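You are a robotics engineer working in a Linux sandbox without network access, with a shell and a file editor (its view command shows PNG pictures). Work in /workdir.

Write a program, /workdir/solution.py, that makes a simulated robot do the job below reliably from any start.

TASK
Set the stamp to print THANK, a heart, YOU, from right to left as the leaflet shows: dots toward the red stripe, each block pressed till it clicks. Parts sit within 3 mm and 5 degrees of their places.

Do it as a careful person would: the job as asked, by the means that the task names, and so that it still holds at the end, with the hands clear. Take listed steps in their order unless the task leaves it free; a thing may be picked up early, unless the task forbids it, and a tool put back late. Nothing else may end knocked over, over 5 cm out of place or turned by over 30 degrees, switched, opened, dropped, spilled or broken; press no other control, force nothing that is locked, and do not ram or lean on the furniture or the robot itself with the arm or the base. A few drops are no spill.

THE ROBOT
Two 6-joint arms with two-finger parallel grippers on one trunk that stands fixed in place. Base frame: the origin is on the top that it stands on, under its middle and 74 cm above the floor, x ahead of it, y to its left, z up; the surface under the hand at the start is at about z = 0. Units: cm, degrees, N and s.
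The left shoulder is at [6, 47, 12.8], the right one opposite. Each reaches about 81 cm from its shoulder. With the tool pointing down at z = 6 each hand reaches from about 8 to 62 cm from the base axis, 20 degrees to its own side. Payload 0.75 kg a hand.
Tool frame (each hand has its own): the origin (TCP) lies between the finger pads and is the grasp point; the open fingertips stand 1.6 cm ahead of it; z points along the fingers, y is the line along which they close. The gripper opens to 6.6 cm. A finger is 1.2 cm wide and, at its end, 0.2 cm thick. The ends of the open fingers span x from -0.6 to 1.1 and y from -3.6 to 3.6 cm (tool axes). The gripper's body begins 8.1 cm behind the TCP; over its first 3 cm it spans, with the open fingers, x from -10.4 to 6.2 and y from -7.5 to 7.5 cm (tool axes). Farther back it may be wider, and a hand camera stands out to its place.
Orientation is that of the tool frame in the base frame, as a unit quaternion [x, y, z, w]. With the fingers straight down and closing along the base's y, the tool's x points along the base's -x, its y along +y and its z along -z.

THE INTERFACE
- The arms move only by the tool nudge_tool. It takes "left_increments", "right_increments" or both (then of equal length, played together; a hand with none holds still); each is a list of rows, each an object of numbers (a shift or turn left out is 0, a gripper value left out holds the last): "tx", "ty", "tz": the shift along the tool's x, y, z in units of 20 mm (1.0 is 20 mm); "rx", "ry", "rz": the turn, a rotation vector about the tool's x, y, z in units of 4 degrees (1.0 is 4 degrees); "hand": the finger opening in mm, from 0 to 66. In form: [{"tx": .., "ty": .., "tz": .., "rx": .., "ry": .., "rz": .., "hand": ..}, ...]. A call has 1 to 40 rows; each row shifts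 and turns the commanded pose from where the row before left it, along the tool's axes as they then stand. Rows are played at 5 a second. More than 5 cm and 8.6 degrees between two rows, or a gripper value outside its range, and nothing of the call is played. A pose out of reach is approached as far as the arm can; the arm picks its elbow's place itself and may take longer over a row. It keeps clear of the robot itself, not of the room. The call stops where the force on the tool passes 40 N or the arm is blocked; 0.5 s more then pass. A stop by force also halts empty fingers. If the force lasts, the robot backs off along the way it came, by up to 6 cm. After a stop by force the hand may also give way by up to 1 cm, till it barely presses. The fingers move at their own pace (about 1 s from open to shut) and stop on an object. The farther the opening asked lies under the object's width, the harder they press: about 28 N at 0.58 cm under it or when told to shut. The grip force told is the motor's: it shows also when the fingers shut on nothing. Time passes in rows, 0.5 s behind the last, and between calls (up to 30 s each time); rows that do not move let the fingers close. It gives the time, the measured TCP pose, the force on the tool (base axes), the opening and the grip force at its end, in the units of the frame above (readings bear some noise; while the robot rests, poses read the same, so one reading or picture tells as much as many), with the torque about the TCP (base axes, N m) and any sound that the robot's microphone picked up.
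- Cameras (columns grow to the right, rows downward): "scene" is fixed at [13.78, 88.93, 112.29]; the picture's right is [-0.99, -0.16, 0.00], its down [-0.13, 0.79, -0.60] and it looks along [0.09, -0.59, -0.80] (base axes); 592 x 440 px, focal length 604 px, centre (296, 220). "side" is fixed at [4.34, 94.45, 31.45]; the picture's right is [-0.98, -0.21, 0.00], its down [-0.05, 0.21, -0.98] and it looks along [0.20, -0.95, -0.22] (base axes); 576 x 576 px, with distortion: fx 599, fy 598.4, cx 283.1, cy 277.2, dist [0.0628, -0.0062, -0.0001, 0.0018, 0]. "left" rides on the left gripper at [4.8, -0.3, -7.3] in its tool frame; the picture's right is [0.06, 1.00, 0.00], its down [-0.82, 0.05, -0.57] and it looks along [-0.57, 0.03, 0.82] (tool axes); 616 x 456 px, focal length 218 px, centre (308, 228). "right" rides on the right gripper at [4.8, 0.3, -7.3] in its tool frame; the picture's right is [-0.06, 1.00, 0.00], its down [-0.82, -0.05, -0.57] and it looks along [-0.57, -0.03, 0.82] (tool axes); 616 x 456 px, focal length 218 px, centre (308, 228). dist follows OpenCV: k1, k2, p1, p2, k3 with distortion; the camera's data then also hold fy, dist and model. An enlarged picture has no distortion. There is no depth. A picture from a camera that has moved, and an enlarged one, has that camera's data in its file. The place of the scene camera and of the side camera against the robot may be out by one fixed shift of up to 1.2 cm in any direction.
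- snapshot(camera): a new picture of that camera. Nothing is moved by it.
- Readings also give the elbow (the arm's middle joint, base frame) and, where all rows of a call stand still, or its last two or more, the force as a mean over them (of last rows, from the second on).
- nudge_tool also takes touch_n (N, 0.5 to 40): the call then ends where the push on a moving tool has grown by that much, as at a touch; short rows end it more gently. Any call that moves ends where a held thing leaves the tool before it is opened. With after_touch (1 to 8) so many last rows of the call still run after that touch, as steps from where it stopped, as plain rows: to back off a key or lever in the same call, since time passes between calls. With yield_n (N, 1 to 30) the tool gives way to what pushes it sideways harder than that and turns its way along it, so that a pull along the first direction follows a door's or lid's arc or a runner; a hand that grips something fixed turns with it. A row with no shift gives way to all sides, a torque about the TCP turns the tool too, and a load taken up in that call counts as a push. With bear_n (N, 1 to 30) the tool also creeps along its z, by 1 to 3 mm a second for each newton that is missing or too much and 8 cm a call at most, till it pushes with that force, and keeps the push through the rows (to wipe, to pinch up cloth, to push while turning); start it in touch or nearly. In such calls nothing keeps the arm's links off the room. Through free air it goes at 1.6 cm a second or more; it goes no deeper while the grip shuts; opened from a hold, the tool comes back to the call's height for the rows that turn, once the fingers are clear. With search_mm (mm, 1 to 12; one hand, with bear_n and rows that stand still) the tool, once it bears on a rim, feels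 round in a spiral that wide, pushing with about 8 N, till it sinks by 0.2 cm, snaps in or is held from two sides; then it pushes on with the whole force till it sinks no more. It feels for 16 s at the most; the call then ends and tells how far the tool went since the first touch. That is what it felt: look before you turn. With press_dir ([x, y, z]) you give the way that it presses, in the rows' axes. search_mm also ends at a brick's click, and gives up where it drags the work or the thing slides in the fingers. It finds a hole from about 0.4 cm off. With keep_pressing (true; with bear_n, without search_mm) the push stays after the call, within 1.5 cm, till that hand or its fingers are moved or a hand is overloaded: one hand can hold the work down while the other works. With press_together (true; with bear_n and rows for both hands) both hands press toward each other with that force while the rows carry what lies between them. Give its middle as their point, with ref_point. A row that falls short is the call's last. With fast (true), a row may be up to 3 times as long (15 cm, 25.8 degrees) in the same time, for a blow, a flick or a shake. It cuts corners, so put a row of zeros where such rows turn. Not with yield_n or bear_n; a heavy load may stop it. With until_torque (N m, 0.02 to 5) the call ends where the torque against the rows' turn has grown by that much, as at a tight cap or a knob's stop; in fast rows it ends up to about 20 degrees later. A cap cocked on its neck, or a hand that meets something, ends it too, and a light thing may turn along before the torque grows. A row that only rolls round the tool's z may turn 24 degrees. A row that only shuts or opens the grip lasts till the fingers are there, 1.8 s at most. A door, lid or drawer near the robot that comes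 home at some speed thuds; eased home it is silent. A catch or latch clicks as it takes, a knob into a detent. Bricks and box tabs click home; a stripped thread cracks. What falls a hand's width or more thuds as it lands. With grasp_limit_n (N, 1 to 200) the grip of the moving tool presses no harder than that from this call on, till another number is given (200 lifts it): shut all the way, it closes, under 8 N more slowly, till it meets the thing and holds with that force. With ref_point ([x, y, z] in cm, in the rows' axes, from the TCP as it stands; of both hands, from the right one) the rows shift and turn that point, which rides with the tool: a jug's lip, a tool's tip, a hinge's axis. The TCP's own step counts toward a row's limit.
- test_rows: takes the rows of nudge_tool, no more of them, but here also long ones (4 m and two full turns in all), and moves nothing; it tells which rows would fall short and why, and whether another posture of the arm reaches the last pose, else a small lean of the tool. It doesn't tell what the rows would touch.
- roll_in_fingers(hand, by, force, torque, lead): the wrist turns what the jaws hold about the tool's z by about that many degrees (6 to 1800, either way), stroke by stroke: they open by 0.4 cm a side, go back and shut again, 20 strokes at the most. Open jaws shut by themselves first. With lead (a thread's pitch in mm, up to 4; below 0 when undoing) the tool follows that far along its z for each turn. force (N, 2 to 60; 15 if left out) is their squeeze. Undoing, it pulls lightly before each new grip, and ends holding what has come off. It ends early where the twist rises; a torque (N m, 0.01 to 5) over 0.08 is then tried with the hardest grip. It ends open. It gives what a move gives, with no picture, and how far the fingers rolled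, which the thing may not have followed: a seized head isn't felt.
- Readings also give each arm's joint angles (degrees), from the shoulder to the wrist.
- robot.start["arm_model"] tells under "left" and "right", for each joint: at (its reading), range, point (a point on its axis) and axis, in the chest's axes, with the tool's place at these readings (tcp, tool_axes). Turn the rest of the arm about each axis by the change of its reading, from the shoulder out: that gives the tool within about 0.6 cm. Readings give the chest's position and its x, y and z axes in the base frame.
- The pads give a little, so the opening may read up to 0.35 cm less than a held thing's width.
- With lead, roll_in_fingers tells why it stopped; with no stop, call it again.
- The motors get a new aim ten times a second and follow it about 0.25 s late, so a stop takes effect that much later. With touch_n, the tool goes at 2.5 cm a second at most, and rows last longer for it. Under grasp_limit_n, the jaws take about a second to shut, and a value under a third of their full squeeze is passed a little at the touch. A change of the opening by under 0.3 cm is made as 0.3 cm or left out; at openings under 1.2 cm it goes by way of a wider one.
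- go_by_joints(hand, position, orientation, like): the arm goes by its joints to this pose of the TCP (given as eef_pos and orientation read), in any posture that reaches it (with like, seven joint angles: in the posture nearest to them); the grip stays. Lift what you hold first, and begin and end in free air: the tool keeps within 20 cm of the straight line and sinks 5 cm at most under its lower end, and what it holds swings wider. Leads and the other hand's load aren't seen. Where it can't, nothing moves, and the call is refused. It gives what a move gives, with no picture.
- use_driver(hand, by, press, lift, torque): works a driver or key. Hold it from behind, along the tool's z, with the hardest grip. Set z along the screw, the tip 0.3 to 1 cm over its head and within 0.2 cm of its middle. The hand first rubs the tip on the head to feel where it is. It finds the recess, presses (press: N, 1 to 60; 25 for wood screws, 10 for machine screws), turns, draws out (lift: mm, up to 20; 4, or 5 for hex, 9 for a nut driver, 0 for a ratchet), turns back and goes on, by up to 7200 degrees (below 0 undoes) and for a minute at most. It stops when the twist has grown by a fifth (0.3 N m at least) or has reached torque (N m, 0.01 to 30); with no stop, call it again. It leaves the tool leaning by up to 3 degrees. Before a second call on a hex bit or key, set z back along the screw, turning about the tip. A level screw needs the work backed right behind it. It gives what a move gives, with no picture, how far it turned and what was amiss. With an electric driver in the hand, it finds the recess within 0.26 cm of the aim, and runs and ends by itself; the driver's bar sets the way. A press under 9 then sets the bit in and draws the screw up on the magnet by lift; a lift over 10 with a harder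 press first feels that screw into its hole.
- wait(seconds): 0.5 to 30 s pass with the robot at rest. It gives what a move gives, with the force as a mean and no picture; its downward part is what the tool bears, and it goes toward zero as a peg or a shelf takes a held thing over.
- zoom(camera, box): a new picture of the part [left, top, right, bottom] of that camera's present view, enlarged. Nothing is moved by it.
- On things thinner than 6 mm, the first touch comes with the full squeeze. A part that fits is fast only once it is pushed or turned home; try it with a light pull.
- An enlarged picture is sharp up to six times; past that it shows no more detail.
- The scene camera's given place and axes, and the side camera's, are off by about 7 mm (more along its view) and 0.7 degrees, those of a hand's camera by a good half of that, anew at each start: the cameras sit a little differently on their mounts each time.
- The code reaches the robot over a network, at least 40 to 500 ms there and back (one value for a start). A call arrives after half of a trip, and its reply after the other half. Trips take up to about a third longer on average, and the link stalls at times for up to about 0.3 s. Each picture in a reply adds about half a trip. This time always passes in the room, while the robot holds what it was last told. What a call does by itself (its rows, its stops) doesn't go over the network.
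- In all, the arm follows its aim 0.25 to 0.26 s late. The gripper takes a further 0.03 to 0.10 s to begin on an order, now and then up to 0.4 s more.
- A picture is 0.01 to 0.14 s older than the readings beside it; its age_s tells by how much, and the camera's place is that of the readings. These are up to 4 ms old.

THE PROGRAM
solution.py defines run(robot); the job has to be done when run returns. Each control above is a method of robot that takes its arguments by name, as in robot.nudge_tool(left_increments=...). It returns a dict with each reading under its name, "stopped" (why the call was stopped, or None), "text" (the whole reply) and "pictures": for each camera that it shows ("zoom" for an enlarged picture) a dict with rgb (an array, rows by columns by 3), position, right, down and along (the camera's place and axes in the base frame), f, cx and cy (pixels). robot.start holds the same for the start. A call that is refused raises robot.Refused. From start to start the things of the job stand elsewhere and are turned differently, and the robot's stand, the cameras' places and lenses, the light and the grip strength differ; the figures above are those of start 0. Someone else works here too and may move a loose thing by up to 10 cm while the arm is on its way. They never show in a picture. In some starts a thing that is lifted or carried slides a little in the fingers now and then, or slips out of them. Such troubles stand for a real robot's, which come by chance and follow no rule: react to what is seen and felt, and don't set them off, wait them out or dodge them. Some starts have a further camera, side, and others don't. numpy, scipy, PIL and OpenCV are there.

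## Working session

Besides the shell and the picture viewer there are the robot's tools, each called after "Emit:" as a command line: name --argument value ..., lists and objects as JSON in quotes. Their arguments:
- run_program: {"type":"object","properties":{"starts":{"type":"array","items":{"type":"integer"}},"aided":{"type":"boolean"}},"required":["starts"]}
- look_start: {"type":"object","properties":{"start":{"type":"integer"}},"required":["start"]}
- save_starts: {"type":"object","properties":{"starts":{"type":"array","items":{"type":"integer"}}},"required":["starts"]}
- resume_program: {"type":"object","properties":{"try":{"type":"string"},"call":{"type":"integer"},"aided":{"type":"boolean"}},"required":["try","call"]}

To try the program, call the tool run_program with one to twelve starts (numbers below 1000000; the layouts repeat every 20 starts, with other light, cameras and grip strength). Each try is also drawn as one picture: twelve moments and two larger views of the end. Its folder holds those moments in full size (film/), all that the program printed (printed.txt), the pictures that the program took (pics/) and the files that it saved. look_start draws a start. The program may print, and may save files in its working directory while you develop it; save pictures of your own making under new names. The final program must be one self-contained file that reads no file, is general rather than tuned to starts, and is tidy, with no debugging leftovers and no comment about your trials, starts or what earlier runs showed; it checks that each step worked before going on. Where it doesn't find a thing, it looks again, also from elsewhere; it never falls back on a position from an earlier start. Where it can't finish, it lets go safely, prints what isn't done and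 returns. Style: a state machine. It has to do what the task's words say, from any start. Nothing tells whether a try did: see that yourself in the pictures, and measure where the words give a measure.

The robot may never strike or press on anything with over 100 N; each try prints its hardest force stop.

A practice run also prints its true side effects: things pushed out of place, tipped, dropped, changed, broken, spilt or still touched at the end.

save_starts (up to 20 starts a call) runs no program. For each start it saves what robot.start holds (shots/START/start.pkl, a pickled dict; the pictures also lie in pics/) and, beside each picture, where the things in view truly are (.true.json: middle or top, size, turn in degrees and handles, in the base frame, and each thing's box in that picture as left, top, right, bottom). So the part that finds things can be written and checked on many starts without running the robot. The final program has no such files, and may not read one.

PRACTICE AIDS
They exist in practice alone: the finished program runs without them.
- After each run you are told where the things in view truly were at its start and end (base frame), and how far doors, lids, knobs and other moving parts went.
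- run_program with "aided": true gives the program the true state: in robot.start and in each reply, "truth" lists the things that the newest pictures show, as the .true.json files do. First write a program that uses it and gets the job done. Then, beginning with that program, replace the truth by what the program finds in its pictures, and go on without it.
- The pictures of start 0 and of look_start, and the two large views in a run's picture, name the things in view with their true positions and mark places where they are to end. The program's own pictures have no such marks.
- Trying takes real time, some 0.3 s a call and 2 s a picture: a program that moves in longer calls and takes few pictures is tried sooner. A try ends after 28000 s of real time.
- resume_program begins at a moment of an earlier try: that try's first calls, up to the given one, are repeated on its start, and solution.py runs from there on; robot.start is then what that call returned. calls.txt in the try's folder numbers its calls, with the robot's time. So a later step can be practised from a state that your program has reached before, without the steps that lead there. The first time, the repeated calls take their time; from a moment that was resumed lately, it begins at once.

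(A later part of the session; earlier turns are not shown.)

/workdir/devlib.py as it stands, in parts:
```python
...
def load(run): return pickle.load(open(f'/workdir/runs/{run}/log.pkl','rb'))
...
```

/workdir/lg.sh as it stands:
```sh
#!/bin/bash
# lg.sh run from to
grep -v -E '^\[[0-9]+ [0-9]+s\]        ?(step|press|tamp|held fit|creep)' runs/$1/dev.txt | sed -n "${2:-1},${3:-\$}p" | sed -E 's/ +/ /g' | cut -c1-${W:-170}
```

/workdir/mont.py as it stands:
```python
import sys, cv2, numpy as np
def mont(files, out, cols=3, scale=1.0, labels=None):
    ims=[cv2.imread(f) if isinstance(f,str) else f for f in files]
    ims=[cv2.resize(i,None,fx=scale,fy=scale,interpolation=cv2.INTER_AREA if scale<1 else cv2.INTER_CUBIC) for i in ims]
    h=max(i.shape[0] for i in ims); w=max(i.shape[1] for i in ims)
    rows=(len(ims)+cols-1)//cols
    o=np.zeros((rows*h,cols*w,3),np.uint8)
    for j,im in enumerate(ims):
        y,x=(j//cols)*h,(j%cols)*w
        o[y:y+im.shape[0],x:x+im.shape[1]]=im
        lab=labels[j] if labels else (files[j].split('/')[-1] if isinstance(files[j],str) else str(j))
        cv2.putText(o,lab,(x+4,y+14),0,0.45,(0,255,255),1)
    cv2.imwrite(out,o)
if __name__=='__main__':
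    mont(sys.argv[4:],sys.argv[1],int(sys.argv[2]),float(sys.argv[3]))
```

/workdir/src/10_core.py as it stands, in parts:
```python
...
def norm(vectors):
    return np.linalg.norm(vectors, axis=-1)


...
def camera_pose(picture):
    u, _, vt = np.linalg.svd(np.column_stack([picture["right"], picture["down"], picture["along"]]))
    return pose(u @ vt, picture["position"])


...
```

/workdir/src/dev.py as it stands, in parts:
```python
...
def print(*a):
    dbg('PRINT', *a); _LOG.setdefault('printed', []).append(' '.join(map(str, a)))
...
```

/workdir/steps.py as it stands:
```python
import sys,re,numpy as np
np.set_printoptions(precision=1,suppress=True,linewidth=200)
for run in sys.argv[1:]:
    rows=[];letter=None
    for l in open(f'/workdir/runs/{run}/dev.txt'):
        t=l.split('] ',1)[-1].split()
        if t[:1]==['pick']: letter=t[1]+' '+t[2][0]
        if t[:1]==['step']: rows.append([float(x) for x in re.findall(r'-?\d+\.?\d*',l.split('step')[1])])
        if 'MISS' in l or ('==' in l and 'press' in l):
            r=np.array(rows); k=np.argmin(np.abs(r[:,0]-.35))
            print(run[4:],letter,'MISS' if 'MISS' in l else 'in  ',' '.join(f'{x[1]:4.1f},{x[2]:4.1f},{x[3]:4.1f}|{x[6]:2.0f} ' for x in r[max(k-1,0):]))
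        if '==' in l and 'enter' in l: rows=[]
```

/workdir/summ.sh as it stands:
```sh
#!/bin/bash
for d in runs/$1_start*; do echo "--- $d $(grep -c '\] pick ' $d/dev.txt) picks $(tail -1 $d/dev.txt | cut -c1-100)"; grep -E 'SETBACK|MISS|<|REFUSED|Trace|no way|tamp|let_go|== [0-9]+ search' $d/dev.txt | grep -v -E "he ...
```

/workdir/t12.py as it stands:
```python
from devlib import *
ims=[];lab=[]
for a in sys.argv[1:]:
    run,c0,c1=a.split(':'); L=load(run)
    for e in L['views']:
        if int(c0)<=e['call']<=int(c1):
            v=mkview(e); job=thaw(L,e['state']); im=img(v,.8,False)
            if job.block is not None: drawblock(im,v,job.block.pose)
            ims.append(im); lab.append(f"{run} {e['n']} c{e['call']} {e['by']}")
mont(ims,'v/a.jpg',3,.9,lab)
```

Emit:
run_program --starts '[13,14,15,16,17,18,19,23,24,29,21,32]' --aided true

```text
start 13: the program ran to its end; ended at 1659 s after 1143 calls; force stops 0; side effects: none; picture: runs/013_start13/film.png
truly, at the start (base frame, cm): letter a block middle [32.5, 30.7, 2.3], turned -90.0 degrees; heart type block middle [37.0, 14.0, 1.7], turned 143.0 degrees; letter k block middle [20.1, 29.8, 1.7], turned 164.0 degrees; letter n block middle [20.3, 11.2, 1.7], turned -166.0 degrees; letter h block middle [37.5, -14.8, 1.7], turned 1.0 degrees; letter o block middle [33.6, -20.2, 1.7], turned 157.0 degrees; letter t block middle [39.4, -31.4, 1.7], turned 129.0 degrees; letter u block middle [27.7, -12.7, 1.7], turned 41.0 degrees; letter y block middle [24.3, -32.0, 1.7], turned -109.0 degrees; letter v block middle [25.0, -19.5, 2.3], turned -90.0 degrees; brown type holder middle [28.0, 3.0, 1.9], turned -90.0 degrees; blue project board middle [36.5, 3.0, 0.4],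 turned -90.0 degrees; letter e block middle [32.5, 25.5, 2.3], turned -90.0 degrees; letter l block middle [25.0, 25.5, 2.3], turned -90.0 degrees; stamp leaflet middle [67.5, 1.9, 13.3], turned -91.0 degrees
truly, at the end (base frame, cm): letter a block middle [28.4, -1.4, 3.5], turned -90.0 degrees; heart type block middle [28.3, 5.2, 3.5], turned -89.0 degrees; letter k block middle [28.3, 3.0, 3.5], turned -89.0 degrees; letter n block middle [28.4, 0.8, 3.5], turned -89.0 degrees; letter h block middle [28.4, -3.6, 3.5], turned -90.0 degrees; letter o block middle [28.3, 9.6, 3.5], turned -89.0 degrees; letter t block middle [28.4, -5.8, 3.5], turned -89.0 degrees; letter u block middle [28.2, 11.8, 3.5], turned -89.0 degrees; letter y block middle [28.3, 7.4, 3.5], turned -89.0 degrees; letter e block middle [32.5, 25.5, 2.3], turned -90.0 degrees; letter l block middle [25.0, 25.5, 2.3], turned -90.0 degrees; letter v block middle [25.0, -19.5, 2.3], turned -90.0 degrees; brown type holder middle [28.3, 3.0, 1.9], turned -89.0 degrees
real 1530 cpu 142 views 271 All nine blocks are set, and each has clicked.

start 14: the program ran to its end; ended at 1819 s after 865 calls; force stops 0; side effects: none; picture: runs/013_start14/film.png
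truly, at the start (base frame, cm): letter a block middle [32.7, 29.8, 1.7], turned -89.0 degrees; heart type block middle [36.9, 16.7, 1.7], turned 22.0 degrees; letter k block middle [22.6, 26.1, 1.7], turned -173.0 degrees; letter n block middle [28.7, 14.4, 1.7], turned -124.0 degrees; letter h block middle [32.5, -19.3, 2.3], turned -90.0 degrees; letter o block middle [36.0, -22.9, 1.7], turned -116.0 degrees; letter t block middle [32.6, -35.1, 1.7], turned 129.0 degrees; letter u block middle [17.3, -19.3, 0.9], turned 117.0 degrees; letter y block middle [17.7, -30.2, 0.9], turned 69.0 degrees; brown type holder middle [28.0, -2.0, 1.9], turned -90.0 degrees; blue project board middle [36.5, -2.0, 0.4], turned -90.0 degrees; letter e block middle [32.5, 20.5, 2.3], turned -90.0 degrees; letter l block middle [25.0, 20.5, 2.3], turned -90.0 degrees; letter v block middle [25.0, -24.5, 2.3], turned -90.0 degrees; stamp leaflet middle [66.5, -7.7, 13.3], turned -93.0 degrees
truly, at the end (base frame, cm): letter a block middle [28.2, -6.1, 3.5], turned -90.0 degrees; heart type block middle [36.9, 16.7, 1.7], turned 22.0 degrees; letter k block middle [22.6, 26.1, 1.7], turned -173.0 degrees; letter n block middle [22.7, 3.3, 2.3], turned 166.0 degrees; letter h block middle [28.3, -8.3, 3.5], turned -90.0 degrees; letter o block middle [36.0, -22.9, 1.7], turned -117.0 degrees; letter t block middle [28.3, -10.5, 3.5], turned -90.0 degrees; letter u block middle [17.3, -19.3, 0.9], turned 117.0 degrees; letter y block middle [17.7, -30.2, 0.9], turned 69.0 degrees; letter v block middle [25.0, -24.5, 2.3], turned -90.0 degrees; letter e block middle [32.5, 20.5, 2.3], turned -90.0 degrees; letter l block middle [25.0, 20.5, 2.3], turned -90.0 degrees
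real 1464 cpu 151 views 234 Not done: not set: N, K, heart, Y, O, U (the block was not found)

start 15: the program ran to its end; ended at 1310 s after 974 calls; force stops 0; side effects: none; picture: runs/013_start15/film.png
truly, at the start (base frame, cm): letter a block middle [40.5, 30.1, 1.7], turned -102.0 degrees; heart type block middle [32.5, 20.3, 2.3], turned -90.0 degrees; letter k block middle [24.8, 37.4, 1.7], turned -62.0 degrees; letter n block middle [21.1, 20.6, 1.7], turned 138.0 degrees; letter h block middle [35.6, -10.2, 1.7], turned -97.0 degrees; letter o block middle [36.5, -20.4, 1.7], turned 49.0 degrees; letter t block middle [32.5, -24.7, 2.3], turned -90.0 degrees; letter u block middle [18.8, -16.8, 1.3], turned -174.0 degrees; letter y block middle [18.0, -27.6, 0.9], turned 105.0 degrees; brown type holder middle [28.0, 3.0, 1.9], turned -90.0 degrees; letter e block middle [32.5, 25.5, 2.3], turned -90.0 degrees; blue project board middle [36.5, 3.0, 0.4], turned -90.0 degrees; letter l block middle [25.0, 25.5, 2.3], turned -90.0 degrees; letter v block middle [25.0, -19.5, 2.3], turned -90.0 degrees; stamp leaflet middle [65.3, 11.4, 13.3], turned -91.0 degrees
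truly, at the end (base frame, cm): letter a block middle [28.2, -1.4, 3.5], turned -90.0 degrees; heart type block middle [28.2, 5.2, 3.5], turned -90.0 degrees; letter k block middle [28.2, 3.0, 3.5], turned -90.0 degrees; letter n block middle [28.2, 0.8, 3.5], turned -90.0 degrees; letter h block middle [28.2, -3.6, 3.5], turned -90.0 degrees; letter o block middle [28.2, 9.6, 3.5], turned -90.0 degrees; letter t block middle [28.2, -5.8, 3.5], turned -90.0 degrees; letter u block middle [28.2, 11.8, 3.5], turned -90.0 degrees; letter y block middle [28.2, 7.4, 3.5], turned -90.0 degrees; letter e block middle [32.5, 25.5, 2.3], turned -90.0 degrees; letter l block middle [25.0, 25.5, 2.3], turned -90.0 degrees; letter v block middle [25.0, -19.5, 2.3], turned -90.0 degrees
real 1379 cpu 165 views 233 All nine blocks are set, and each has clicked.

start 16: the program ran to its end; ended at 1579 s after 998 calls; force stops 0; side effects: none; picture: runs/013_start16/film.png
truly, at the start (base frame, cm): letter a block middle [42.4, 30.8, 1.7], turned -143.0 degrees; heart type block middle [34.6, 15.2, 1.7], turned -144.0 degrees; letter k block middle [23.5, 35.5, 1.7], turned 94.0 degrees; letter n block middle [19.5, 22.7, 1.6], turned -180.0 degrees; letter h block middle [34.1, -7.2, 1.7], turned -57.0 degrees; letter o block middle [34.5, -21.1, 1.7], turned 137.0 degrees; letter t block middle [34.3, -29.3, 1.7], turned -80.0 degrees; letter u block middle [16.0, -13.9, 0.9], turned 99.0 degrees; letter y block middle [23.0, -26.6, 1.7], turned -128.0 degrees; letter v block middle [25.0, -19.5, 2.3], turned -90.0 degrees; letter e block middle [32.5, 25.5, 2.3], turned -90.0 degrees; letter l block middle [25.0, 25.5, 2.3], turned -90.0 degrees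; brown type holder middle [28.0, 3.0, 1.9], turned -90.0 degrees; blue project board middle [36.5, 3.0, 0.4], turned -90.0 degrees; stamp leaflet middle [67.7, 3.8, 13.3], turned -88.0 degrees
truly, at the end (base frame, cm): letter a block middle [28.2, -1.6, 3.5], turned -90.0 degrees; heart type block middle [28.2, 5.0, 3.5], turned -90.0 degrees; letter k block middle [28.2, 2.8, 3.5], turned -90.0 degrees; letter n block middle [28.2, 0.6, 3.5], turned -90.0 degrees; letter h block middle [28.2, -3.8, 3.5], turned -90.0 degrees; letter o block middle [28.2, 9.4, 3.5], turned -90.0 degrees; letter t block middle [28.2, -6.0, 3.5], turned -90.0 degrees; letter u block middle [28.2, 11.6, 3.5], turned -90.0 degrees; letter y block middle [28.2, 7.2, 3.5], turned -90.0 degrees; letter e block middle [32.5, 25.5, 2.3], turned -90.0 degrees; letter l block middle [25.0, 25.5, 2.3], turned -90.0 degrees; letter v block middle [25.0, -19.5, 2.3], turned -90.0 degrees
real 1477 cpu 147 views 246 All nine blocks are set, and each has clicked.

start 17: the program ran to its end; ended at 1475 s after 1087 calls; force stops 0; side effects: none; picture: runs/013_start17/film.png
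truly, at the start (base frame, cm): letter a block middle [32.1, 27.0, 1.7], turned -57.0 degrees; heart type block middle [37.5, 18.0, 1.7], turned 82.0 degrees; letter k block middle [18.4, 30.5, 1.3], turned -180.0 degrees; letter n block middle [20.3, 11.6, 1.7], turned 158.0 degrees; letter h block middle [36.5, -17.6, 1.7], turned -38.0 degrees; letter o block middle [33.0, -29.3, 1.7], turned -108.0 degrees; letter t block middle [35.1, -33.6, 1.7], turned -94.0 degrees; letter u block middle [28.0, -15.8, 1.7], turned -120.0 degrees; letter y block middle [21.0, -31.8, 1.7], turned 152.0 degrees; letter e block middle [32.5, 20.5, 2.3], turned -90.0 degrees; letter l block middle [25.0, 20.5, 2.3], turned -90.0 degrees; brown type holder middle [28.0, -2.0, 1.9], turned -90.0 degrees; letter v block middle [25.0, -24.5, 2.3], turned -90.0 degrees; blue project board middle [36.5, -2.0, 0.4], turned -90.0 degrees; stamp leaflet middle [66.4, -0.2, 13.3], turned -92.0 degrees
truly, at the end (base frame, cm): letter a block middle [28.1, -6.8, 3.5], turned -90.0 degrees; heart type block middle [28.1, -0.2, 3.5], turned -90.0 degrees; letter k block middle [28.1, -2.4, 3.5], turned -90.0 degrees; letter n block middle [28.1, -4.6, 3.5], turned -90.0 degrees; letter h block middle [28.1, -9.0, 3.5], turned -90.0 degrees; letter o block middle [28.2, 4.2, 3.5], turned -90.0 degrees; letter t block middle [28.1, -11.2, 3.5], turned -90.0 degrees; letter u block middle [28.2, 6.4, 3.5], turned -90.0 degrees; letter y block middle [28.1, 2.0, 3.5], turned -90.0 degrees; letter v block middle [25.0, -24.5, 2.3], turned -90.0 degrees; letter e block middle [32.5, 20.5, 2.3], turned -90.0 degrees; letter l block middle [25.0, 20.5, 2.3], turned -90.0 degrees
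real 1439 cpu 139 views 257 All nine blocks are set, and each has clicked.

start 18: the program ran to its end; ended at 1439 s after 936 calls; force stops 0; side effects: none; picture: runs/013_start18/film.png
truly, at the start (base frame, cm): letter a block middle [24.7, 29.6, 1.7], turned -156.0 degrees; heart type block middle [22.5, 20.3, 2.3], turned -90.0 degrees; letter k block middle [12.5, 36.3, 1.7], turned 19.0 degrees; letter n block middle [5.6, 21.4, 0.9], turned -60.0 degrees; letter h block middle [24.1, -15.1, 1.7], turned -50.0 degrees; letter o block middle [22.5, -19.5, 2.3], turned -90.0 degrees; letter t block middle [27.7, -25.6, 1.7], turned -43.0 degrees; letter u block middle [15.5, -11.2, 1.7], turned 92.0 degrees; letter y block middle [8.7, -22.6, 0.9], turned -91.0 degrees; letter e block middle [22.5, 25.5, 2.3], turned -90.0 degrees; letter v block middle [15.0, -19.5, 2.3], turned -90.0 degrees; stamp leaflet middle [56.7, 6.6, 13.3], turned -90.0 degrees; blue project board middle [26.5, 3.0, 0.4], turned -90.0 degrees; letter l block middle [15.0, 25.5, 2.3], turned -90.0 degrees; brown type holder middle [18.0, 3.0, 1.9], turned -90.0 degrees
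truly, at the end (base frame, cm): letter a block middle [18.2, -1.8, 3.5], turned -90.0 degrees; heart type block middle [18.2, 4.8, 3.5], turned -90.0 degrees; letter k block middle [18.2, 2.6, 3.5], turned -90.0 degrees; letter n block middle [18.2, 0.4, 3.5], turned -90.0 degrees; letter h block middle [18.2, -4.0, 3.5], turned -90.0 degrees; letter o block middle [18.2, 9.2, 3.5], turned -90.0 degrees; letter t block middle [18.2, -6.2, 3.5], turned -90.0 degrees; letter u block middle [18.2, 11.4, 3.5], turned -90.0 degrees; letter y block middle [18.2, 7.0, 3.5], turned -90.0 degrees; letter e block middle [22.5, 25.5, 2.3], turned -90.0 degrees; letter l block middle [15.0, 25.5, 2.3], turned -90.0 degrees; letter v block middle [15.0, -19.5, 2.3], turned -90.0 degrees
real 1401 cpu 152 views 227 All nine blocks are set, and each has clicked.

start 19: the program ran to its end; ended at 1233 s after 903 calls; force stops 0; side effects: none; picture: runs/013_start19/film.png
truly, at the start (base frame, cm): letter a block middle [30.1, 27.6, 1.7], turned 148.0 degrees; heart type block middle [24.8, 10.9, 1.7], turned -137.0 degrees; letter k block middle [11.1, 31.2, 1.7], turned -167.0 degrees; letter n block middle [10.4, 21.1, 1.7], turned -174.0 degrees; letter h block middle [25.5, -12.0, 1.7], turned -9.0 degrees; letter o block middle [22.9, -21.1, 1.7], turned -110.0 degrees; letter t block middle [22.5, -24.7, 2.3], turned -90.0 degrees; letter u block middle [7.4, -11.4, 0.9], turned -78.0 degrees; letter y block middle [6.4, -26.6, 0.9], turned 99.0 degrees; letter v block middle [15.0, -19.5, 2.3], turned -90.0 degrees; letter e block middle [22.5, 25.5, 2.3], turned -90.0 degrees; blue project board middle [26.5, 3.0, 0.4], turned -90.0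 degrees; brown type holder middle [18.0, 3.0, 1.9], turned -90.0 degrees; stamp leaflet middle [55.4, -1.5, 13.3], turned -87.0 degrees; letter l block middle [15.0, 25.5, 2.3], turned -90.0 degrees
truly, at the end (base frame, cm): letter a block middle [18.1, -1.3, 3.5], turned -90.0 degrees; heart type block middle [18.1, 5.3, 3.5], turned -90.0 degrees; letter k block middle [18.1, 3.1, 3.5], turned -90.0 degrees; letter n block middle [18.1, 0.9, 3.5], turned -90.0 degrees; letter h block middle [18.1, -3.5, 3.5], turned -90.0 degrees; letter o block middle [18.1, 9.7, 3.5], turned -90.0 degrees; letter t block middle [18.1, -5.7, 3.5], turned -90.0 degrees; letter u block middle [18.1, 11.9, 3.5], turned -90.0 degrees; letter y block middle [18.1, 7.5, 3.5], turned -90.0 degrees; letter e block middle [22.5, 25.5, 2.3], turned -90.0 degrees; letter l block middle [15.0, 25.5, 2.3], turned -90.0 degrees; letter v block middle [15.0, -19.5, 2.3], turned -90.0 degrees
real 1259 cpu 133 views 216 All nine blocks are set, and each has clicked.

start 23: the program ran to its end; ended at 1409 s after 946 calls; force stops 0; side effects: none; picture: runs/013_start23/film.png
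truly, at the start (base frame, cm): letter a block middle [22.5, 25.7, 2.3], turned -90.0 degrees; heart type block middle [22.5, 15.3, 2.3], turned -90.0 degrees; letter k block middle [5.0, 24.4, 0.9], turned -180.0 degrees; letter n block middle [6.0, 8.0, 0.9], turned -158.0 degrees; letter h block middle [26.5, -14.3, 1.7], turned -10.0 degrees; letter o block middle [26.9, -26.7, 1.7], turned 12.0 degrees; letter t block middle [29.1, -32.8, 1.7], turned 91.0 degrees; letter u block middle [17.6, -20.2, 1.7], turned -58.0 degrees; letter y block middle [10.6, -29.0, 1.7], turned -176.0 degrees; blue project board middle [26.5, -2.0, 0.4], turned -90.0 degrees; brown type holder middle [18.0, -2.0, 1.9], turned -90.0 degrees; letter e block middle [22.5, 20.5, 2.3], turned -90.0 degrees; letter l block middle [15.0, 20.5, 2.3], turned -90.0 degrees; stamp leaflet middle [56.7, -3.9, 13.3], turned -94.0 degrees; letter v block middle [15.0, -24.5, 2.3], turned -90.0 degrees
truly, at the end (base frame, cm): letter a block middle [18.1, -6.6, 3.5], turned -90.0 degrees; heart type block middle [18.2, 0.0, 3.5], turned -90.0 degrees; letter k block middle [18.1, -2.2, 3.5], turned -90.0 degrees; letter n block middle [18.1, -4.4, 3.5], turned -90.0 degrees; letter h block middle [18.1, -8.8, 3.5], turned -90.0 degrees; letter o block middle [18.2, 4.4, 3.5], turned -90.0 degrees; letter t block middle [18.1, -11.0, 3.5], turned -90.0 degrees; letter u block middle [18.2, 6.6, 3.5], turned -90.0 degrees; letter y block middle [18.2, 2.2, 3.5], turned -90.0 degrees; letter e block middle [22.5, 20.5, 2.3], turned -90.0 degrees; letter v block middle [15.0, -24.5, 2.3], turned -90.0 degrees; letter l block middle [15.0, 20.5, 2.3], turned -90.0 degrees
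real 1330 cpu 130 views 226 All nine blocks are set, and each has clicked.

start 24: the program ran to its end; ended at 1738 s after 1062 calls; force stops 0; side effects: none; picture: runs/013_start24/film.png
truly, at the start (base frame, cm): letter a block middle [29.9, 31.0, 1.7], turned -163.0 degrees; heart type block middle [24.6, 15.6, 1.7], turned -111.0 degrees; letter k block middle [15.5, 32.8, 1.7], turned 94.0 degrees; letter n block middle [15.0, 15.3, 2.3], turned -90.0 degrees; letter h block middle [22.5, -19.3, 2.3], turned -90.0 degrees; letter o block middle [22.5, -24.5, 2.3], turned -90.0 degrees; letter t block middle [27.3, -27.0, 1.7], turned 92.0 degrees; letter u block middle [7.9, -13.0, 0.9], turned 137.0 degrees; letter y block middle [8.4, -31.5, 0.9], turned -107.0 degrees; blue project board middle [26.5, -2.0, 0.4], turned -90.0 degrees; letter v block middle [15.0, -24.5, 2.3], turned -90.0 degrees; brown type holder middle [18.0, -2.0, 1.9], turned -90.0 degrees; letter e block middle [22.5, 20.5, 2.3], turned -90.0 degrees; stamp leaflet middle [57.8, 2.8, 13.3], turned -89.0 degrees; letter l block middle [15.0, 20.5, 2.3], turned -90.0 degrees
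truly, at the end (base frame, cm): letter a block middle [18.2, -6.2, 3.5], turned -90.0 degrees; heart type block middle [18.2, 0.4, 3.5], turned -90.0 degrees; letter k block middle [18.2, -1.8, 3.5], turned -90.0 degrees; letter n block middle [18.2, -4.0, 3.5], turned -90.0 degrees; letter h block middle [18.2, -8.4, 3.5], turned -90.0 degrees; letter o block middle [18.2, 4.8, 3.5], turned -90.0 degrees; letter t block middle [18.2, -10.6, 3.5], turned -90.0 degrees; letter u block middle [18.2, 7.0, 3.5], turned -90.0 degrees; letter y block middle [18.2, 2.6, 3.5], turned -90.0 degrees; letter e block middle [22.5, 20.5, 2.3], turned -90.0 degrees; letter v block middle [15.0, -24.5, 2.3], turned -90.0 degrees; letter l block middle [15.0, 20.5, 2.3], turned -90.0 degrees
real 1574 cpu 174 views 262 All nine blocks are set, and each has clicked.

start 29: the program ran to its end; ended at 1637 s after 1020 calls; force stops 0; side effects: none; picture: runs/013_start29/film.png
truly, at the start (base frame, cm): letter a block middle [27.5, 20.7, 2.3], turned -90.0 degrees; heart type block middle [32.0, 8.3, 1.7], turned -93.0 degrees; letter k block middle [10.2, 17.2, 0.9], turned 86.0 degrees; letter n block middle [13.3, 1.6, 1.3], turned -105.0 degrees; letter h block middle [30.9, -25.9, 1.7], turned 24.0 degrees; letter o block middle [31.9, -31.6, 1.7], turned -55.0 degrees; letter t block middle [28.6, -39.2, 1.7], turned 91.0 degrees; letter u block middle [17.0, -25.3, 1.7], turned 166.0 degrees; letter y block middle [22.9, -40.8, 1.7], turned -103.0 degrees; brown type holder middle [23.0, -7.0, 1.9], turned -90.0 degrees; blue project board middle [31.5, -7.0, 0.4], turned -90.0 degrees; letter e block middle [27.5, 15.5, 2.3], turned -90.0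 degrees; letter l block middle [20.0, 15.5, 2.3], turned -90.0 degrees; letter v block middle [20.0, -29.5, 2.3], turned -90.0 degrees; stamp leaflet middle [59.5, -15.9, 13.3], turned -91.0 degrees
truly, at the end (base frame, cm): letter a block middle [23.1, -11.3, 3.5], turned -90.0 degrees; heart type block middle [23.2, -4.7, 3.5], turned -90.0 degrees; letter k block middle [23.2, -6.9, 3.5], turned -90.0 degrees; letter n block middle [23.2, -9.1, 3.5], turned -90.0 degrees; letter h block middle [23.1, -13.5, 3.5], turned -90.0 degrees; letter o block middle [23.2, -0.3, 3.5], turned -90.0 degrees; letter t block middle [23.1, -15.7, 3.5], turned -90.0 degrees; letter u block middle [23.2, 1.9, 3.5], turned -90.0 degrees; letter y block middle [23.2, -2.5, 3.5], turned -90.0 degrees; letter v block middle [20.0, -29.5, 2.3], turned -90.0 degrees; letter e block middle [27.5, 15.5, 2.3], turned -90.0 degrees; letter l block middle [20.0, 15.5, 2.3], turned -90.0 degrees; stamp leaflet middle [59.5, -15.9, 13.3], turned -91.0 degrees; blue project board middle [31.5, -7.0, 0.4], turned -90.0 degrees; brown type holder middle [23.2, -6.9, 1.9], turned -90.0 degrees
real 1504 cpu 146 views 248 All nine blocks are set, and each has clicked.

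start 21: the program ran to its end; ended at 1250 s after 870 calls; force stops 0; side effects: none; picture: runs/013_start21/film.png
truly, at the start (base frame, cm): letter a block middle [22.5, 30.7, 2.3], turned -90.0 degrees; heart type block middle [22.5, 20.3, 2.3], turned -90.0 degrees; letter k block middle [5.1, 31.3, 0.9], turned -156.0 degrees; letter n block middle [8.0, 20.1, 0.9], turned -158.0 degrees; letter h block middle [25.3, -9.6, 1.7], turned 43.0 degrees; letter o block middle [24.7, -21.2, 1.7], turned -179.0 degrees; letter t block middle [22.8, -30.2, 1.7], turned 115.0 degrees; letter u block middle [6.9, -11.3, 0.9], turned -175.0 degrees; letter y block middle [9.4, -23.2, 1.5], turned 180.0 degrees; letter e block middle [22.5, 25.5, 2.3], turned -90.0 degrees; blue project board middle [26.5, 3.0, 0.4], turned -90.0 degrees; brown type holder middle [18.0, 3.0, 1.9], turned -90.0 degrees; letter l block middle [15.0, 25.5, 2.3], turned -90.0 degrees; stamp leaflet middle [55.8, -1.0, 13.3], turned -93.0 degrees; letter v block middle [15.0, -19.5, 2.3], turned -90.0 degrees
truly, at the end (base frame, cm): letter a block middle [18.2, -1.3, 3.5], turned -90.0 degrees; heart type block middle [18.2, 5.3, 3.5], turned -90.0 degrees; letter k block middle [18.2, 3.1, 3.5], turned -90.0 degrees; letter n block middle [18.2, 0.9, 3.5], turned -89.0 degrees; letter h block middle [18.2, -3.5, 3.5], turned -90.0 degrees; letter o block middle [18.1, 9.7, 3.5], turned -90.0 degrees; letter t block middle [18.3, -5.7, 3.5], turned -90.0 degrees; letter u block middle [18.1, 11.9, 3.5], turned -89.0 degrees; letter y block middle [18.1, 7.5, 3.5], turned -90.0 degrees; letter e block middle [22.5, 25.5, 2.3], turned -90.0 degrees; letter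 l block middle [15.0, 25.5, 2.3], turned -90.0 degrees; letter v block middle [15.0, -19.5, 2.3], turned -90.0 degrees
real 1265 cpu 136 views 206 All nine blocks are set, and each has clicked.

start 32: the program ran to its end; ended at 1534 s after 1062 calls; force stops 0; side effects: none; picture: runs/013_start32/film.png
truly, at the start (base frame, cm): letter a block middle [27.5, 25.7, 2.3], turned -90.0 degrees; heart type block middle [32.1, 7.8, 1.7], turned -164.0 degrees; letter k block middle [23.1, 29.0, 1.7], turned 148.0 degrees; letter n block middle [15.4, 8.8, 1.7], turned -176.0 degrees; letter h block middle [32.5, -17.6, 1.7], turned 161.0 degrees; letter o block middle [27.8, -22.1, 1.7], turned 59.0 degrees; letter t block middle [29.7, -28.9, 1.7], turned -79.0 degrees; letter u block middle [13.4, -19.5, 0.9], turned 172.0 degrees; letter y block middle [16.0, -26.9, 1.7], turned 155.0 degrees; letter e block middle [27.5, 20.5, 2.3], turned -90.0 degrees; blue project board middle [31.5, -2.0, 0.4], turned -90.0 degrees; letter l block middle [20.0, 20.5, 2.3], turned -90.0 degrees; brown type holder middle [23.0, -2.0, 1.9], turned -90.0 degrees; letter v block middle [20.0, -24.5, 2.3], turned -90.0 degrees; stamp leaflet middle [61.0, -5.4, 13.3], turned -88.0 degrees
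truly, at the end (base frame, cm): letter a block middle [23.2, -6.7, 3.5], turned -90.0 degrees; heart type block middle [23.2, -0.1, 3.5], turned -89.0 degrees; letter k block middle [23.2, -2.3, 3.5], turned -89.0 degrees; letter n block middle [23.2, -4.5, 3.5], turned -89.0 degrees; letter h block middle [23.2, -8.9, 3.5], turned -89.0 degrees; letter o block middle [23.1, 4.3, 3.5], turned -89.0 degrees; letter t block middle [23.3, -11.1, 3.5], turned -90.0 degrees; letter u block middle [23.1, 6.5, 3.5], turned -90.0 degrees; letter y block middle [23.1, 2.1, 3.5], turned -89.0 degrees; letter v block middle [20.0, -24.5, 2.3], turned -90.0 degrees; letter e block middle [27.5, 20.5, 2.3], turned -90.0 degrees; letter l block middle [20.0, 20.5, 2.3], turned -90.0 degrees
real 1489 cpu 165 views 253 All nine blocks are set, and each has clicked.
```

```bash
cd /workdir
./summ.sh 013; ./lg.sh 013_start14 | awk '/SET A/{f=1} f' | head -64
```

```text
--- runs/013_start13 21 picks [1143 1659s] PRINT All nine blocks are set, and each has clicked.
      8 MISS
--- runs/013_start14 36 picks [865 1818s] PRINT Not done: not set: N, K, heart, Y, O, U (the block was not found)
      1 == search
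      1 MISS
--- runs/013_start15 23 picks [974 1310s] PRINT All nine blocks are set, and each has clicked.
      1 == search
--- runs/013_start16 28 picks [998 1579s] PRINT All nine blocks are set, and each has clicked.
      1 SETBACK put_down the block met something on its way down
--- runs/013_start17 24 picks [1087 1475s] PRINT All nine blocks are set, and each has clicked.
      1 < nudge_tool None ["right hand out of reach, approached as far as the arm can: row 1 (row 1: the arm would meet the robot's body; short by 1.0 cm and 
      1 == search
      2 MISS
      1 no way
--- runs/013_start18 23 picks [936 1439s] PRINT All nine blocks are set, and each has clicked.
      1 == search
--- runs/013_start19 21 picks [903 1233s] PRINT All nine blocks are set, and each has clicked.
--- runs/013_start21 26 picks [870 1250s] PRINT All nine blocks are set, and each has clicked.
      8 no way
--- runs/013_start23 20 picks [946 1409s] PRINT All nine blocks are set, and each has clicked.
      1 == search
--- runs/013_start24 24 picks [1062 1738s] PRINT All nine blocks are set, and each has clicked.
      1 == search
      3 MISS
      3 no way
--- runs/013_start29 22 picks [1020 1636s] PRINT All nine blocks are set, and each has clicked.
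      3 MISS
      1 SETBACK plan no way to take the N block was found
--- runs/013_start32 27 picks [1062 1534s] PRINT All nine blocks are set, and each has clicked.
      1 MISS
      1 no way
[430 795s] SET A
[430 795s] == 89 pick
[430 795s] pick N left lean 38 2.4 4.4 1.72 goal [22.65 3.37 2.2 ]
[435 809s] view 111 N [28.71 14.12 1.82] [ 0.55 0.83 -0. ] tilt 0 N
[438 812s] near (array([ 0.02, 0. , -0.01]), 0)
[444 822s] at [ 0.01 -0.05 0.21] gripped 2.29
[445 824s] == 90 carry_on
[446 824s] held 114 [ 0.25 -0. 1.14] moved [ 0.05 -0.05 -0.06] [-0.26 -0.11 0.03]
[446 824s] == 91 put_down
[450 831s] held 116 [ 0.25 -0. 1.12] moved [ 0. -0. -0.02] [ 0.11 0.99 -0.09]
[455 840s] down [0.05 0.03 0. ] [-0.6 -0.3 3.8]
[459 846s] view 117 N [22.78 3.31 2.19] [-0. -0. 1.] tilt 0 N
[459 846s] == 94 pick
[459 846s] pick N right lean 0 2.4 4.4 2.48 goal None
[464 863s] view 118 N [22.72 3.17 2.21] [0. 0. 1.] tilt 0 N
[465 863s] new block 0.64 [27.92 2.8 4.4 ]
[465 863s] replan True 0.16 0.37 True
[465 863s] == 96 examine
[470 878s] view 120 nothing at [27.92 2.8 4.4 ]
[473 883s] view 121 nothing at [27.92 2.8 4.4 ]
[473 883s] == 99 pick
[473 883s] pick N right lean 0 2.4 4.4 2.41 goal None
[478 896s] view 122 N [22.72 3.17 2.23] [0. 0. 1.] tilt 0 N
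[479 896s] new block 0.62 [27.9 1.74 4.4 ]
[479 896s] replan True 0.02 0.05 True
[479 896s] == 101 examine
[484 912s] view 124 nothing at [27.9 1.74 4.4 ]
[487 916s] view 125 nothing at [27.9 1.74 4.4 ]
[487 916s] == 104 pick
[487 916s] pick N right lean 0 2.4 4.4 2.41 goal None
[492 930s] view 126 N [22.75 3.16 2.24] [ 0. -0. 1.] tilt 0 N
[493 930s] new block 0.63 [27.98 1.77 4.4 ]
[493 930s] replan True 0.03 0.07 True
[493 930s] == 106 examine
[498 945s] view 128 nothing at [27.98 1.77 4.4 ]
[501 950s] view 129 nothing at [27.98 1.77 4.4 ]
[501 950s] == 109 pick
[501 950s] pick N right lean 0 2.4 4.4 2.43 goal None
[506 964s] view 130 N [22.71 3.17 2.25] [0. 0. 1.] tilt 0 N
[507 964s] new block 0.64 [27.93 2.72 4.39]
[507 964s] replan True 0.04 0.12 True
[507 964s] == 111 examine
[512 979s] view 132 nothing at [27.93 2.72 4.39]
[515 984s] view 133 nothing at [27.93 2.72 4.39]
[515 984s] == 114 pick
[515 984s] pick N right lean 0 2.4 4.4 2.4 goal None
[520 997s] view 134 N [22.71 3.16 2.23] [0. 0. 1.] tilt 0 N
[521 997s] new block 0.63 [27.83 2.71 4.4 ]
[521 997s] replan True 0.03 0.06 True
[521 997s] == 116 examine
[526 1012s] view 136 nothing at [27.83 2.71 4.4 ]
[529 1017s] view 137 nothing at [27.83 2.71 4.4 ]
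[529 1017s] == 119 pick
[529 1017s] pick N right lean 0 2.4 4.4 2.4 goal None
[534 1030s] view 138 N [22.72 3.14 2.23] [0. 0. 1.] tilt 0 N
[535 1030s] new block 0.64 [27.88 2.71 4.38]
[535 1030s] replan True 0.02 0.04 True
[535 1030s] == 121 examine
[540 1045s] view 140 nothing at [27.88 2.71 4.38]
[543 1050s] view 141 nothing at [27.88 2.71 4.38]
[543 1050s] == 124 pick
[543 1050s] pick N right lean 0 2.4 4.4 2.41 goal None
[548 1064s] view 142 N [22.72 3.16 2.23] [0. 0. 1.] tilt 0 N
[549 1064s] new block 0.62 [27.89 1.79 4.39]
```

```bash
cd /workdir; ./lg.sh 013_start29 | grep -B6 -A12 "no way to take"; echo; grep -B9 -A8 "met something on its way" runs/013_start16/dev.txt | sed -E 's/ +/ /g' | cut -c1-140; echo; grep -B6 -A6 "would meet" runs/013_start17/dev.txt | grep -v test_rows | sed -E 's/ +/ /g' | cut -c1-250 | grep -B6 -A6 nudge_tool; python3 steps.py 013_start13 | cut -c1-150
```

```text
[401 686s] == 77 inspect
[401 686s] SET A
[401 686s] == 80 pick
[401 686s] pick N right lean 18 2.4 4.4 1.23 goal [ 37.76 -15.68 1.7 ]
[404 692s] view 103 None [13.3 1.64 1.64] [ 0.28 0.08 -0.96] tilt 17 None
[405 692s] replan False 0.66 133.71 False
[405 692s] SETBACK plan no way to take the N block was found
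[405 692s] == 83 recover
[407 698s] == 85 examine
[412 710s] view 105 None [13.43 1.55 1.04] [ 0.97 -0.25 -0. ] tilt 0 None
[415 716s] view 106 None [13.46 1.57 0.86] [-0.97 0.25 -0. ] tilt 0 None
[418 724s] view 107 N [13.28 1.33 1.06] [-0.97 0.26 -0. ] tilt 0 N
[418 724s] == 88 pick
[418 724s] pick N right lean 15 2.4 4.4 1.32 goal [ 37.77 -11.68 1.7 ]
[423 740s] view 108 N [13.59 1.68 0.95] [-0.97 0.25 -0. ] tilt 0 N
[426 743s] near (array([-0. , -0.04, -0.02]), 0)
[432 752s] at [-0.05 0.04 0.18] gripped 2.28
[433 754s] == 89 carry_on
[434 754s] held 111 [ 0.2 -0.01 1.22] moved [-0.06 0.03 0.01] [ 0.03 -2.03 0.31]

[277 522s] creep [0.33 0.12 0.53] [1. 0.3 4.2]
[278 524s] at [0.06 0.11 0.13] gripped 2.3
[279 526s] == 66 carry_on
[280 526s] held fit 0.81 142 1.08
[280 526s] held 82 [0.2 0. 1.25] moved [ 0.06 0.12 -0.02] [-0.47 0.46 0.25]
[280 526s] == 67 put_down
[284 529s] held fit 0.86 151 1.16
[284 529s] held 84 [0.19 0. 1.26] moved [-0.01 -0. 0.02] [-0.16 -0.03 0.03]
[286 533s] creep [-1.49 -1.4 -1.57] [-0.5 -0.7 12.1]
[287 534s] SETBACK put_down the block met something on its way down
[287 534s] == 68 recover
[289 537s] == 69 carry_on
[290 537s] held fit 0.88 155 1.19
[290 537s] held 85 [0.19 0. 1.26] moved [-0. -0. -0.] [-0.23 0.33 0.23]
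[290 537s] == 70 put_down
[293 540s] new block 0.66 [ 38.25 -16.53 1.65]
[294 540s] held fit 0.93 163 1.25
[294 540s] held 87 [0.19 0. 1.26] moved [ 0. -0. -0.] [-0.04 0.16 -0.03]

[779 1066s] < nudge_tool None ['heard: snap']
[779 1066s] press 2.6 [-0.39 -0.45 -9.74] [-1.3 0.5 20.6] True
[783 1071s] == 141 inspect
[783 1071s] SET heart
[783 1071s] == 144 pick
[783 1071s] pick Y right lean 38 2.4 4.4 2.32 goal [36.7 -8.52 2.2 ]
[786 1077s] no way
[786 1077s] == 146 pick
[786 1077s] pick Y right lean 38 2.4 4.4 2.23 goal [36.7 -8.52 2.2 ]
[789 1084s] view 189 Y [ 21.23 -31.64 1.67] [-0.07 -1. -0. ] tilt 0 Y
[791 1086s] < nudge_tool None ["right hand out of reach, approached as far as the arm can: row 1 (row 1: the arm would meet the robot's body; short by 1.0 cm and 0.0 degrees)"]
[792 1086s] near (array([-0.01, -0.02, 0.02]), 0)
[793 1087s] creep [ 0.82 -0.65 0.27] [ 1.1 -1.7 4.3]
[794 1088s] creep [1.54 0.11 0.39] [ 0.6 -2.1 2.3]
[795 1089s] creep [ 1.46 1.31 -0.58] [ 1.6 -2. 2.9]
[796 1090s] creep [2.85 1.76 0.71] [ 3.7 -1.6 2.7]
[797 1091s] creep [ 3.37 -0.31 0.18] [-2.1 -1.8 3. ]
start13 T r in   -0.2, 0.4, 7.4| 2   0.4, 0.5, 3.1| 3   0.9, 0.3,-0.2| 4  -0.0,-0.6,-2.1| 6   0.0,-0.6,-5.4| 3 
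start13 H r MISS -0.7,-1.0, 5.2|-2   0.2,-0.6, 3.5|-1  -1.0,-0.2, 0.8| 2  -1.3, 0.4,-0.5|10  -1.4, 0.4,-0.6|10  -1.5, 0.6,-0.5|11 
start13 H r MISS  0.5, 1.2, 7.0| 2   0.4, 0.2, 4.8| 3  -0.7,-0.2, 0.3| 3  -0.6,-0.3,-1.4| 5  -0.6,-0.2,-1.5| 9  -0.7,-0.2,-1.6|10 
start13 H r MISS  1.9,-0.4, 5.3| 2  -0.7, 0.7, 2.2| 2  -1.2,-0.9, 0.8| 2  -1.5,-0.7,-0.5|10  -1.6,-0.6,-0.6|11  -1.6,-0.4,-0.6|11 
start13 H r MISS  0.6,-0.4, 7.2| 0   0.1, 0.3, 3.7| 2  -0.0, 0.2,-0.6| 1  -0.5, 0.2,-1.2| 6  -0.5, 0.3,-1.3|10  -0.5, 0.3,-1.3|11 
start13 H r MISS  0.8,-1.0, 7.0| 0  -0.7,-0.2, 3.6| 4  -0.4,-0.3, 0.2| 4  -0.7, 0.2,-1.1|10  -0.7, 0.2,-1.1|12  -0.8, 0.2,-1.2|11 
start13 H r MISS -1.6, 1.1, 6.5| 3  -1.0, 0.8, 5.1| 4  -0.2, 0.8, 1.4| 3  -0.5, 0.9,-0.2| 6  -0.5, 0.9,-0.2|11  -0.6, 1.0,-0.2|12 
start13 H r in    1.5, 1.9, 5.9| 3   0.8, 0.8, 3.4|-0   0.3, 0.1,-0.4| 3   0.1,-0.1,-2.5| 2   0.0, 0.1,-5.1| 2 
start13 A l MISS  0.7,-0.3,21.1| 2   0.4,-0.3,15.6| 3 
start13 A l in   -1.1, 0.6, 6.5| 0  -2.3,-0.8, 1.4| 1   0.1,-0.1, 0.4|-0   0.7, 0.3,-3.9| 3 
start13 N l in   -0.7, 0.9, 7.1| 4  -0.1, 0.7, 4.1| 3  -0.3, 0.5, 1.0| 4   0.3, 0.5,-1.5| 3   0.5, 0.3,-4.6| 3 
start13 K l MISS  0.4, 0.2, 6.7| 4  -0.6, 0.5, 3.9| 3  -1.3,-0.3, 0.1| 4  -1.3,-0.4,-0.1| 8  -1.2,-0.3,-0.2|11  -1.1,-0.3,-0.2|11 
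start13 K l in   -1.4, 0.9, 6.7|-1   0.3, 1.3, 5.2| 4  -0.7, 0.1, 0.8| 3   0.1, 0.4,-3.9| 1 
start13 heart l in   -1.0,-0.1, 7.8| 3  -0.3, 0.3, 2.2| 2  -0.0,-0.1, 0.4| 3   0.3, 0.2,-4.6| 2 
start13 Y l in    1.0,-1.0, 6.9| 3  -0.3,-0.2, 2.5|-1   0.1,-0.7, 0.7| 3   0.5,-0.3,-2.3| 4   0.3,-0.1,-5.4| 4 
start13 O l in   -0.8, 1.0, 6.5| 4   0.1, 0.5, 3.9| 3  -0.6,-0.5,-0.8| 2   0.5, 0.0,-3.4| 4 
start13 U l in    0.5, 0.6, 6.3| 3  -0.2,-0.2, 2.8| 3   0.6,-1.1, 0.9| 3   0.2,-0.1,-1.8| 4   0.3, 0.2,-4.9| 3 
```

```bash
cd /workdir; cat > moved.py <<'E'
from devlib import *
import os
for d in sorted(glob.glob('runs/01[23]_start*'))+sys.argv[1:]:
    L=load(os.path.basename(d)); last={}; out=[]
    for e in L['views']:
        for k,t in e['truth'].items():
            m=t.get('middle_cm') or t.get('middle') or t.get('position')
            if m is None:
                m=[v for kk,v in t.items() if 'middle' in kk or 'top' in kk][0]
            m=np.array(m,float)
            if k in last and norm(m-last[k][0])>1.5 and k not in [o[0] for o in out] and last[k][1]==0:
                held=e['held'] is not None
                if not held and abs(m[2]-last[k][0][2])<.9: out.append((k,e['call'],e['by'],last[k][0],m))
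                last[k]=(m,1)
            elif k not in last: last[k]=(m,0)
    print(d[5:],[(k.replace('letter ','').replace(' block',''),c,b,a,m) for k,c,b,a,m in out])
E
python3 moved.py | sed 's/array//g' | cut -c1-200; grep -h " held " runs/01[23]_*/dev.txt | grep moved | python3 -c "
import sys,re,numpy as np
R=[]
for l in sys.stdin:
    v=[float(x) for x in re.findall(r'-?\d+\.?\d*',l.split('moved')[1])]
    R.append(v)
R=np.array(R); print(len(R)); d=np.linalg.norm(R[:,:3],axis=1); print(np.percentile(d,[50,90,99,100]), np.percentile(np.linalg.norm(R[:,3:],axis=1),[50,90,99,100])); print(R[np.argsort(-d)[:12]])"
```

```text
012_start0 []
012_start1 []
012_start10 []
012_start11 []
012_start12 []
012_start2 []
012_start4 []
012_start5 []
012_start6 []
1332
[0.04123106 0.15132746 0.3396804  0.78453808] [ 0.65303126  1.74617186  3.85930292 25.51536988]
[[-3.300e-01 -7.100e-01  5.000e-02  6.000e-02 -2.551e+01 -5.200e-01]
 [ 3.000e-02 -0.000e+00  5.800e-01  3.300e-01  1.440e+00 -2.300e-01]
 [-0.000e+00 -0.000e+00  4.300e-01 -2.300e-01  1.180e+00  1.400e-01]
 [-1.000e-02 -0.000e+00  4.200e-01 -4.600e-01  1.300e+00 -2.000e-02]
 [ 0.000e+00  0.000e+00  4.000e-01  3.700e-01  3.700e-01  3.000e-02]
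 [ 2.800e-01 -0.000e+00  2.800e-01  3.000e-02  2.760e+00  1.230e+00]
 [-3.000e-02 -3.800e-01 -3.000e-02 -5.000e-02  6.700e-01  1.770e+00]
 [ 1.000e-02  0.000e+00  3.800e-01  2.900e-01  1.100e+00 -2.000e-02]
 [ 5.000e-02  8.000e-02  3.500e-01 -5.000e-01 -1.030e+00 -8.000e-02]
 [-2.300e-01  0.000e+00  2.700e-01 -7.700e-01 -1.350e+00  3.500e-01]
 [-2.900e-01 -1.000e-02  2.000e-01  9.700e-01 -2.540e+00  2.900e-01]
 [-1.000e-02 -0.000e+00  3.500e-01  1.000e-01 -9.000e-01 -5.000e-02]]Traceback (most recent call last):
  File "/workdir/moved.py", line 9, in <module>
    m=[v for kk,v in t.items() if 'middle' in kk or 'top' in kk][0]
      ~~~~~~~~~~~~~~~~~~~~~~~~~~~~~~~~~~~~~~~~~~~~~~~~~~~~~~~~~~^^^
IndexError: list index out of range
```

```bash
cd /workdir; for d in runs/01[123]_start*; do n=$(grep -n "== [0-9]* search" $d/dev.txt | head -1 | cut -d: -f1); if [ -n "$n" ]; then echo "$d: $(head -$n $d/dev.txt | grep -E 'nothing at|pick |SET ' | tail -4 | sed -E 's/ +/ /g' | cut -c1-60 | tr '\n' ';')"; fi; done; ./lg.sh 013_start16 | grep -B12 -A16 "met something on its way"; python3 t12.py 013_start16:282:300 013_start29:404:404
```

```text
runs/011_start3: [843 1115s] pick heart left lean 38 2.4 4.4 1.31 goal [32.34;[863 1146s] pick heart left lean 1 2.4 4.4 0.91 goal None;[888 1179s] pick None left lean 0 2.4 4.4 0.72 goal [32.33 1;[910 1213s] pick None left lean 0 2.4 4.4 0.73 goal [30.34 1;
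runs/011_start9: [186 343s] pick T right lean 38 2.4 3.6 2.43 goal [ 37.88 -3;[189 348s] view 59 nothing at [ 28.19 -39.06 1.62];[192 352s] view 60 nothing at [ 28.19 -39.06 1.62];[195 355s] view 61 nothing at [ 28.19 -39.06 1.62];
runs/012_start11: [288 445s] pick A left lean 45 2.4 4.4 1.79 goal [37.52 0.79;[293 456s] view 79 nothing at [35.68 29.94 1.75];[296 463s] view 80 nothing at [35.68 29.94 1.75];[299 466s] view 81 nothing at [35.68 29.94 1.75];
runs/012_start4: [537 892s] pick heart left lean 45 2.4 4.4 1.76 goal [31.87 ;[558 928s] pick heart left lean 0 2.4 4.4 0.88 goal None;[602 994s] SET heart;[602 994s] pick None right lean 38 2.4 3.6 2.83 goal [26.04 ;
runs/012_start5: [321 550s] pick A right lean 0 2.4 4.4 2.97 goal None;[326 564s] view 94 nothing at [34.84 3.54 2.17];[331 575s] view 95 nothing at [34.84 3.54 2.17];[334 579s] view 96 nothing at [34.84 3.54 2.17];
runs/012_start8: [339 570s] pick A right lean 0 2.4 4.4 2.06 goal None;[344 583s] view 99 nothing at [31.64 -3.75 2.27];[347 586s] view 100 nothing at [31.64 -3.75 2.27];[350 590s] view 101 nothing at [31.64 -3.75 2.27];
runs/013_start14: [343 635s] pick A right lean 0 2.4 4.4 2.44 goal None;[348 648s] view 91 nothing at [36.49 1.03 2.31];[353 660s] view 92 nothing at [36.49 1.03 2.31];[356 665s] view 93 nothing at [36.49 1.03 2.31];
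runs/013_start15: [246 382s] pick H right lean 0 2.4 4.4 1.97 goal None;[251 395s] view 69 nothing at [36.9 -5.79 2.25];[254 397s] view 70 nothing at [36.9 -5.79 2.25];[257 401s] view 71 nothing at [36.9 -5.79 2.25];
runs/013_start17: [893 1217s] pick O left lean 0 2.4 4.4 1.55 goal None;[898 1230s] view 212 nothing at [36.66 -0.31 2.2 ];[903 1240s] view 213 nothing at [36.66 -0.31 2.2 ];[906 1244s] view 214 nothing at [36.66 -0.31 2.2 ];
runs/013_start18: [462 739s] pick K left lean 30 3.0 5.0 2.55 goal [32.92 34.4;[465 745s] view 115 nothing at [12.71 36.46 1.85];[468 751s] view 116 nothing at [12.71 36.46 1.85];[471 755s] view 117 nothing at [12.71 36.46 1.85];
runs/013_start23: [566 879s] pick heart left lean 0 2.4 4.4 0.93 goal None;[569 882s] view 140 nothing at [22.02 15.14 2.21];[572 886s] view 141 nothing at [22.02 15.14 2.21];[575 890s] view 142 nothing at [22.02 15.14 2.21];
runs/013_start24: [310 549s] pick None right lean 15 2.4 4.4 1.97 goal [ 32.52;[311 549s] pick None right lean 30 2.4 4.4 1.96 goal [ 34.75;[336 588s] view 95 nothing at [ 8.41 -31.56 0.99];[336 588s] pick None right lean 38 2.4 3.6 3.18 goal [ 32.68;
[261 495s] < nudge_tool None ['heard: snap']
[265 501s] == 62 inspect
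[265 501s] SET T
[265 501s] == 65 pick
[265 501s] pick H right lean 30 2.4 4.4 1.74 goal [ 37.74 -15.43 1.7 ]
[269 513s] view 79 H [33.11 -6.84 1.8 ] [-0.57 0.82 -0. ] tilt 0 None
[272 516s] near (array([ 0.01, -0.02, -0.02]), 0)
[278 524s] at [0.06 0.11 0.13] gripped 2.3
[279 526s] == 66 carry_on
[280 526s] held 82 [0.2 0. 1.25] moved [ 0.06 0.12 -0.02] [-0.47 0.46 0.25]
[280 526s] == 67 put_down
[284 529s] held 84 [0.19 0. 1.26] moved [-0.01 -0. 0.02] [-0.16 -0.03 0.03]
[287 534s] SETBACK put_down the block met something on its way down
[287 534s] == 68 recover
[289 537s] == 69 carry_on
[290 537s] held 85 [0.19 0. 1.26] moved [-0. -0. -0.] [-0.23 0.33 0.23]
[290 537s] == 70 put_down
[293 540s] new block 0.66 [ 38.25 -16.53 1.65]
[294 540s] held 87 [0.19 0. 1.26] moved [ 0. -0. -0.] [-0.04 0.16 -0.03]
[294 540s] == 71 carry_on
[295 540s] held 88 [0.19 0. 1.26] moved [ 0. 0. -0.01] [-0.01 0.09 0.03]
[295 540s] == 72 put_down
[300 553s] held 90 [0.2 0. 1.26] moved [ 0.01 -0. 0.01] [ 0.24 0.12 -0.08]
[305 561s] down [-0.02 0.02 0.06] [-0.1 0.7 5.4]
[309 567s] view 91 H [ 37.8 -29.47 1.74] [ 0.5 -0.86 -0. ] tilt 0 None
[309 567s] == 74 examine
[312 571s] view 92 None [ 38.22 -16.74 1.76] [ 0.59 -0.8 -0. ] tilt 0 None
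[315 579s] view 93 O [ 38.37 -16.5 1.83] [ 0.6 -0.8 0. ] tilt 0 O
[315 579s] == 77 pick
```

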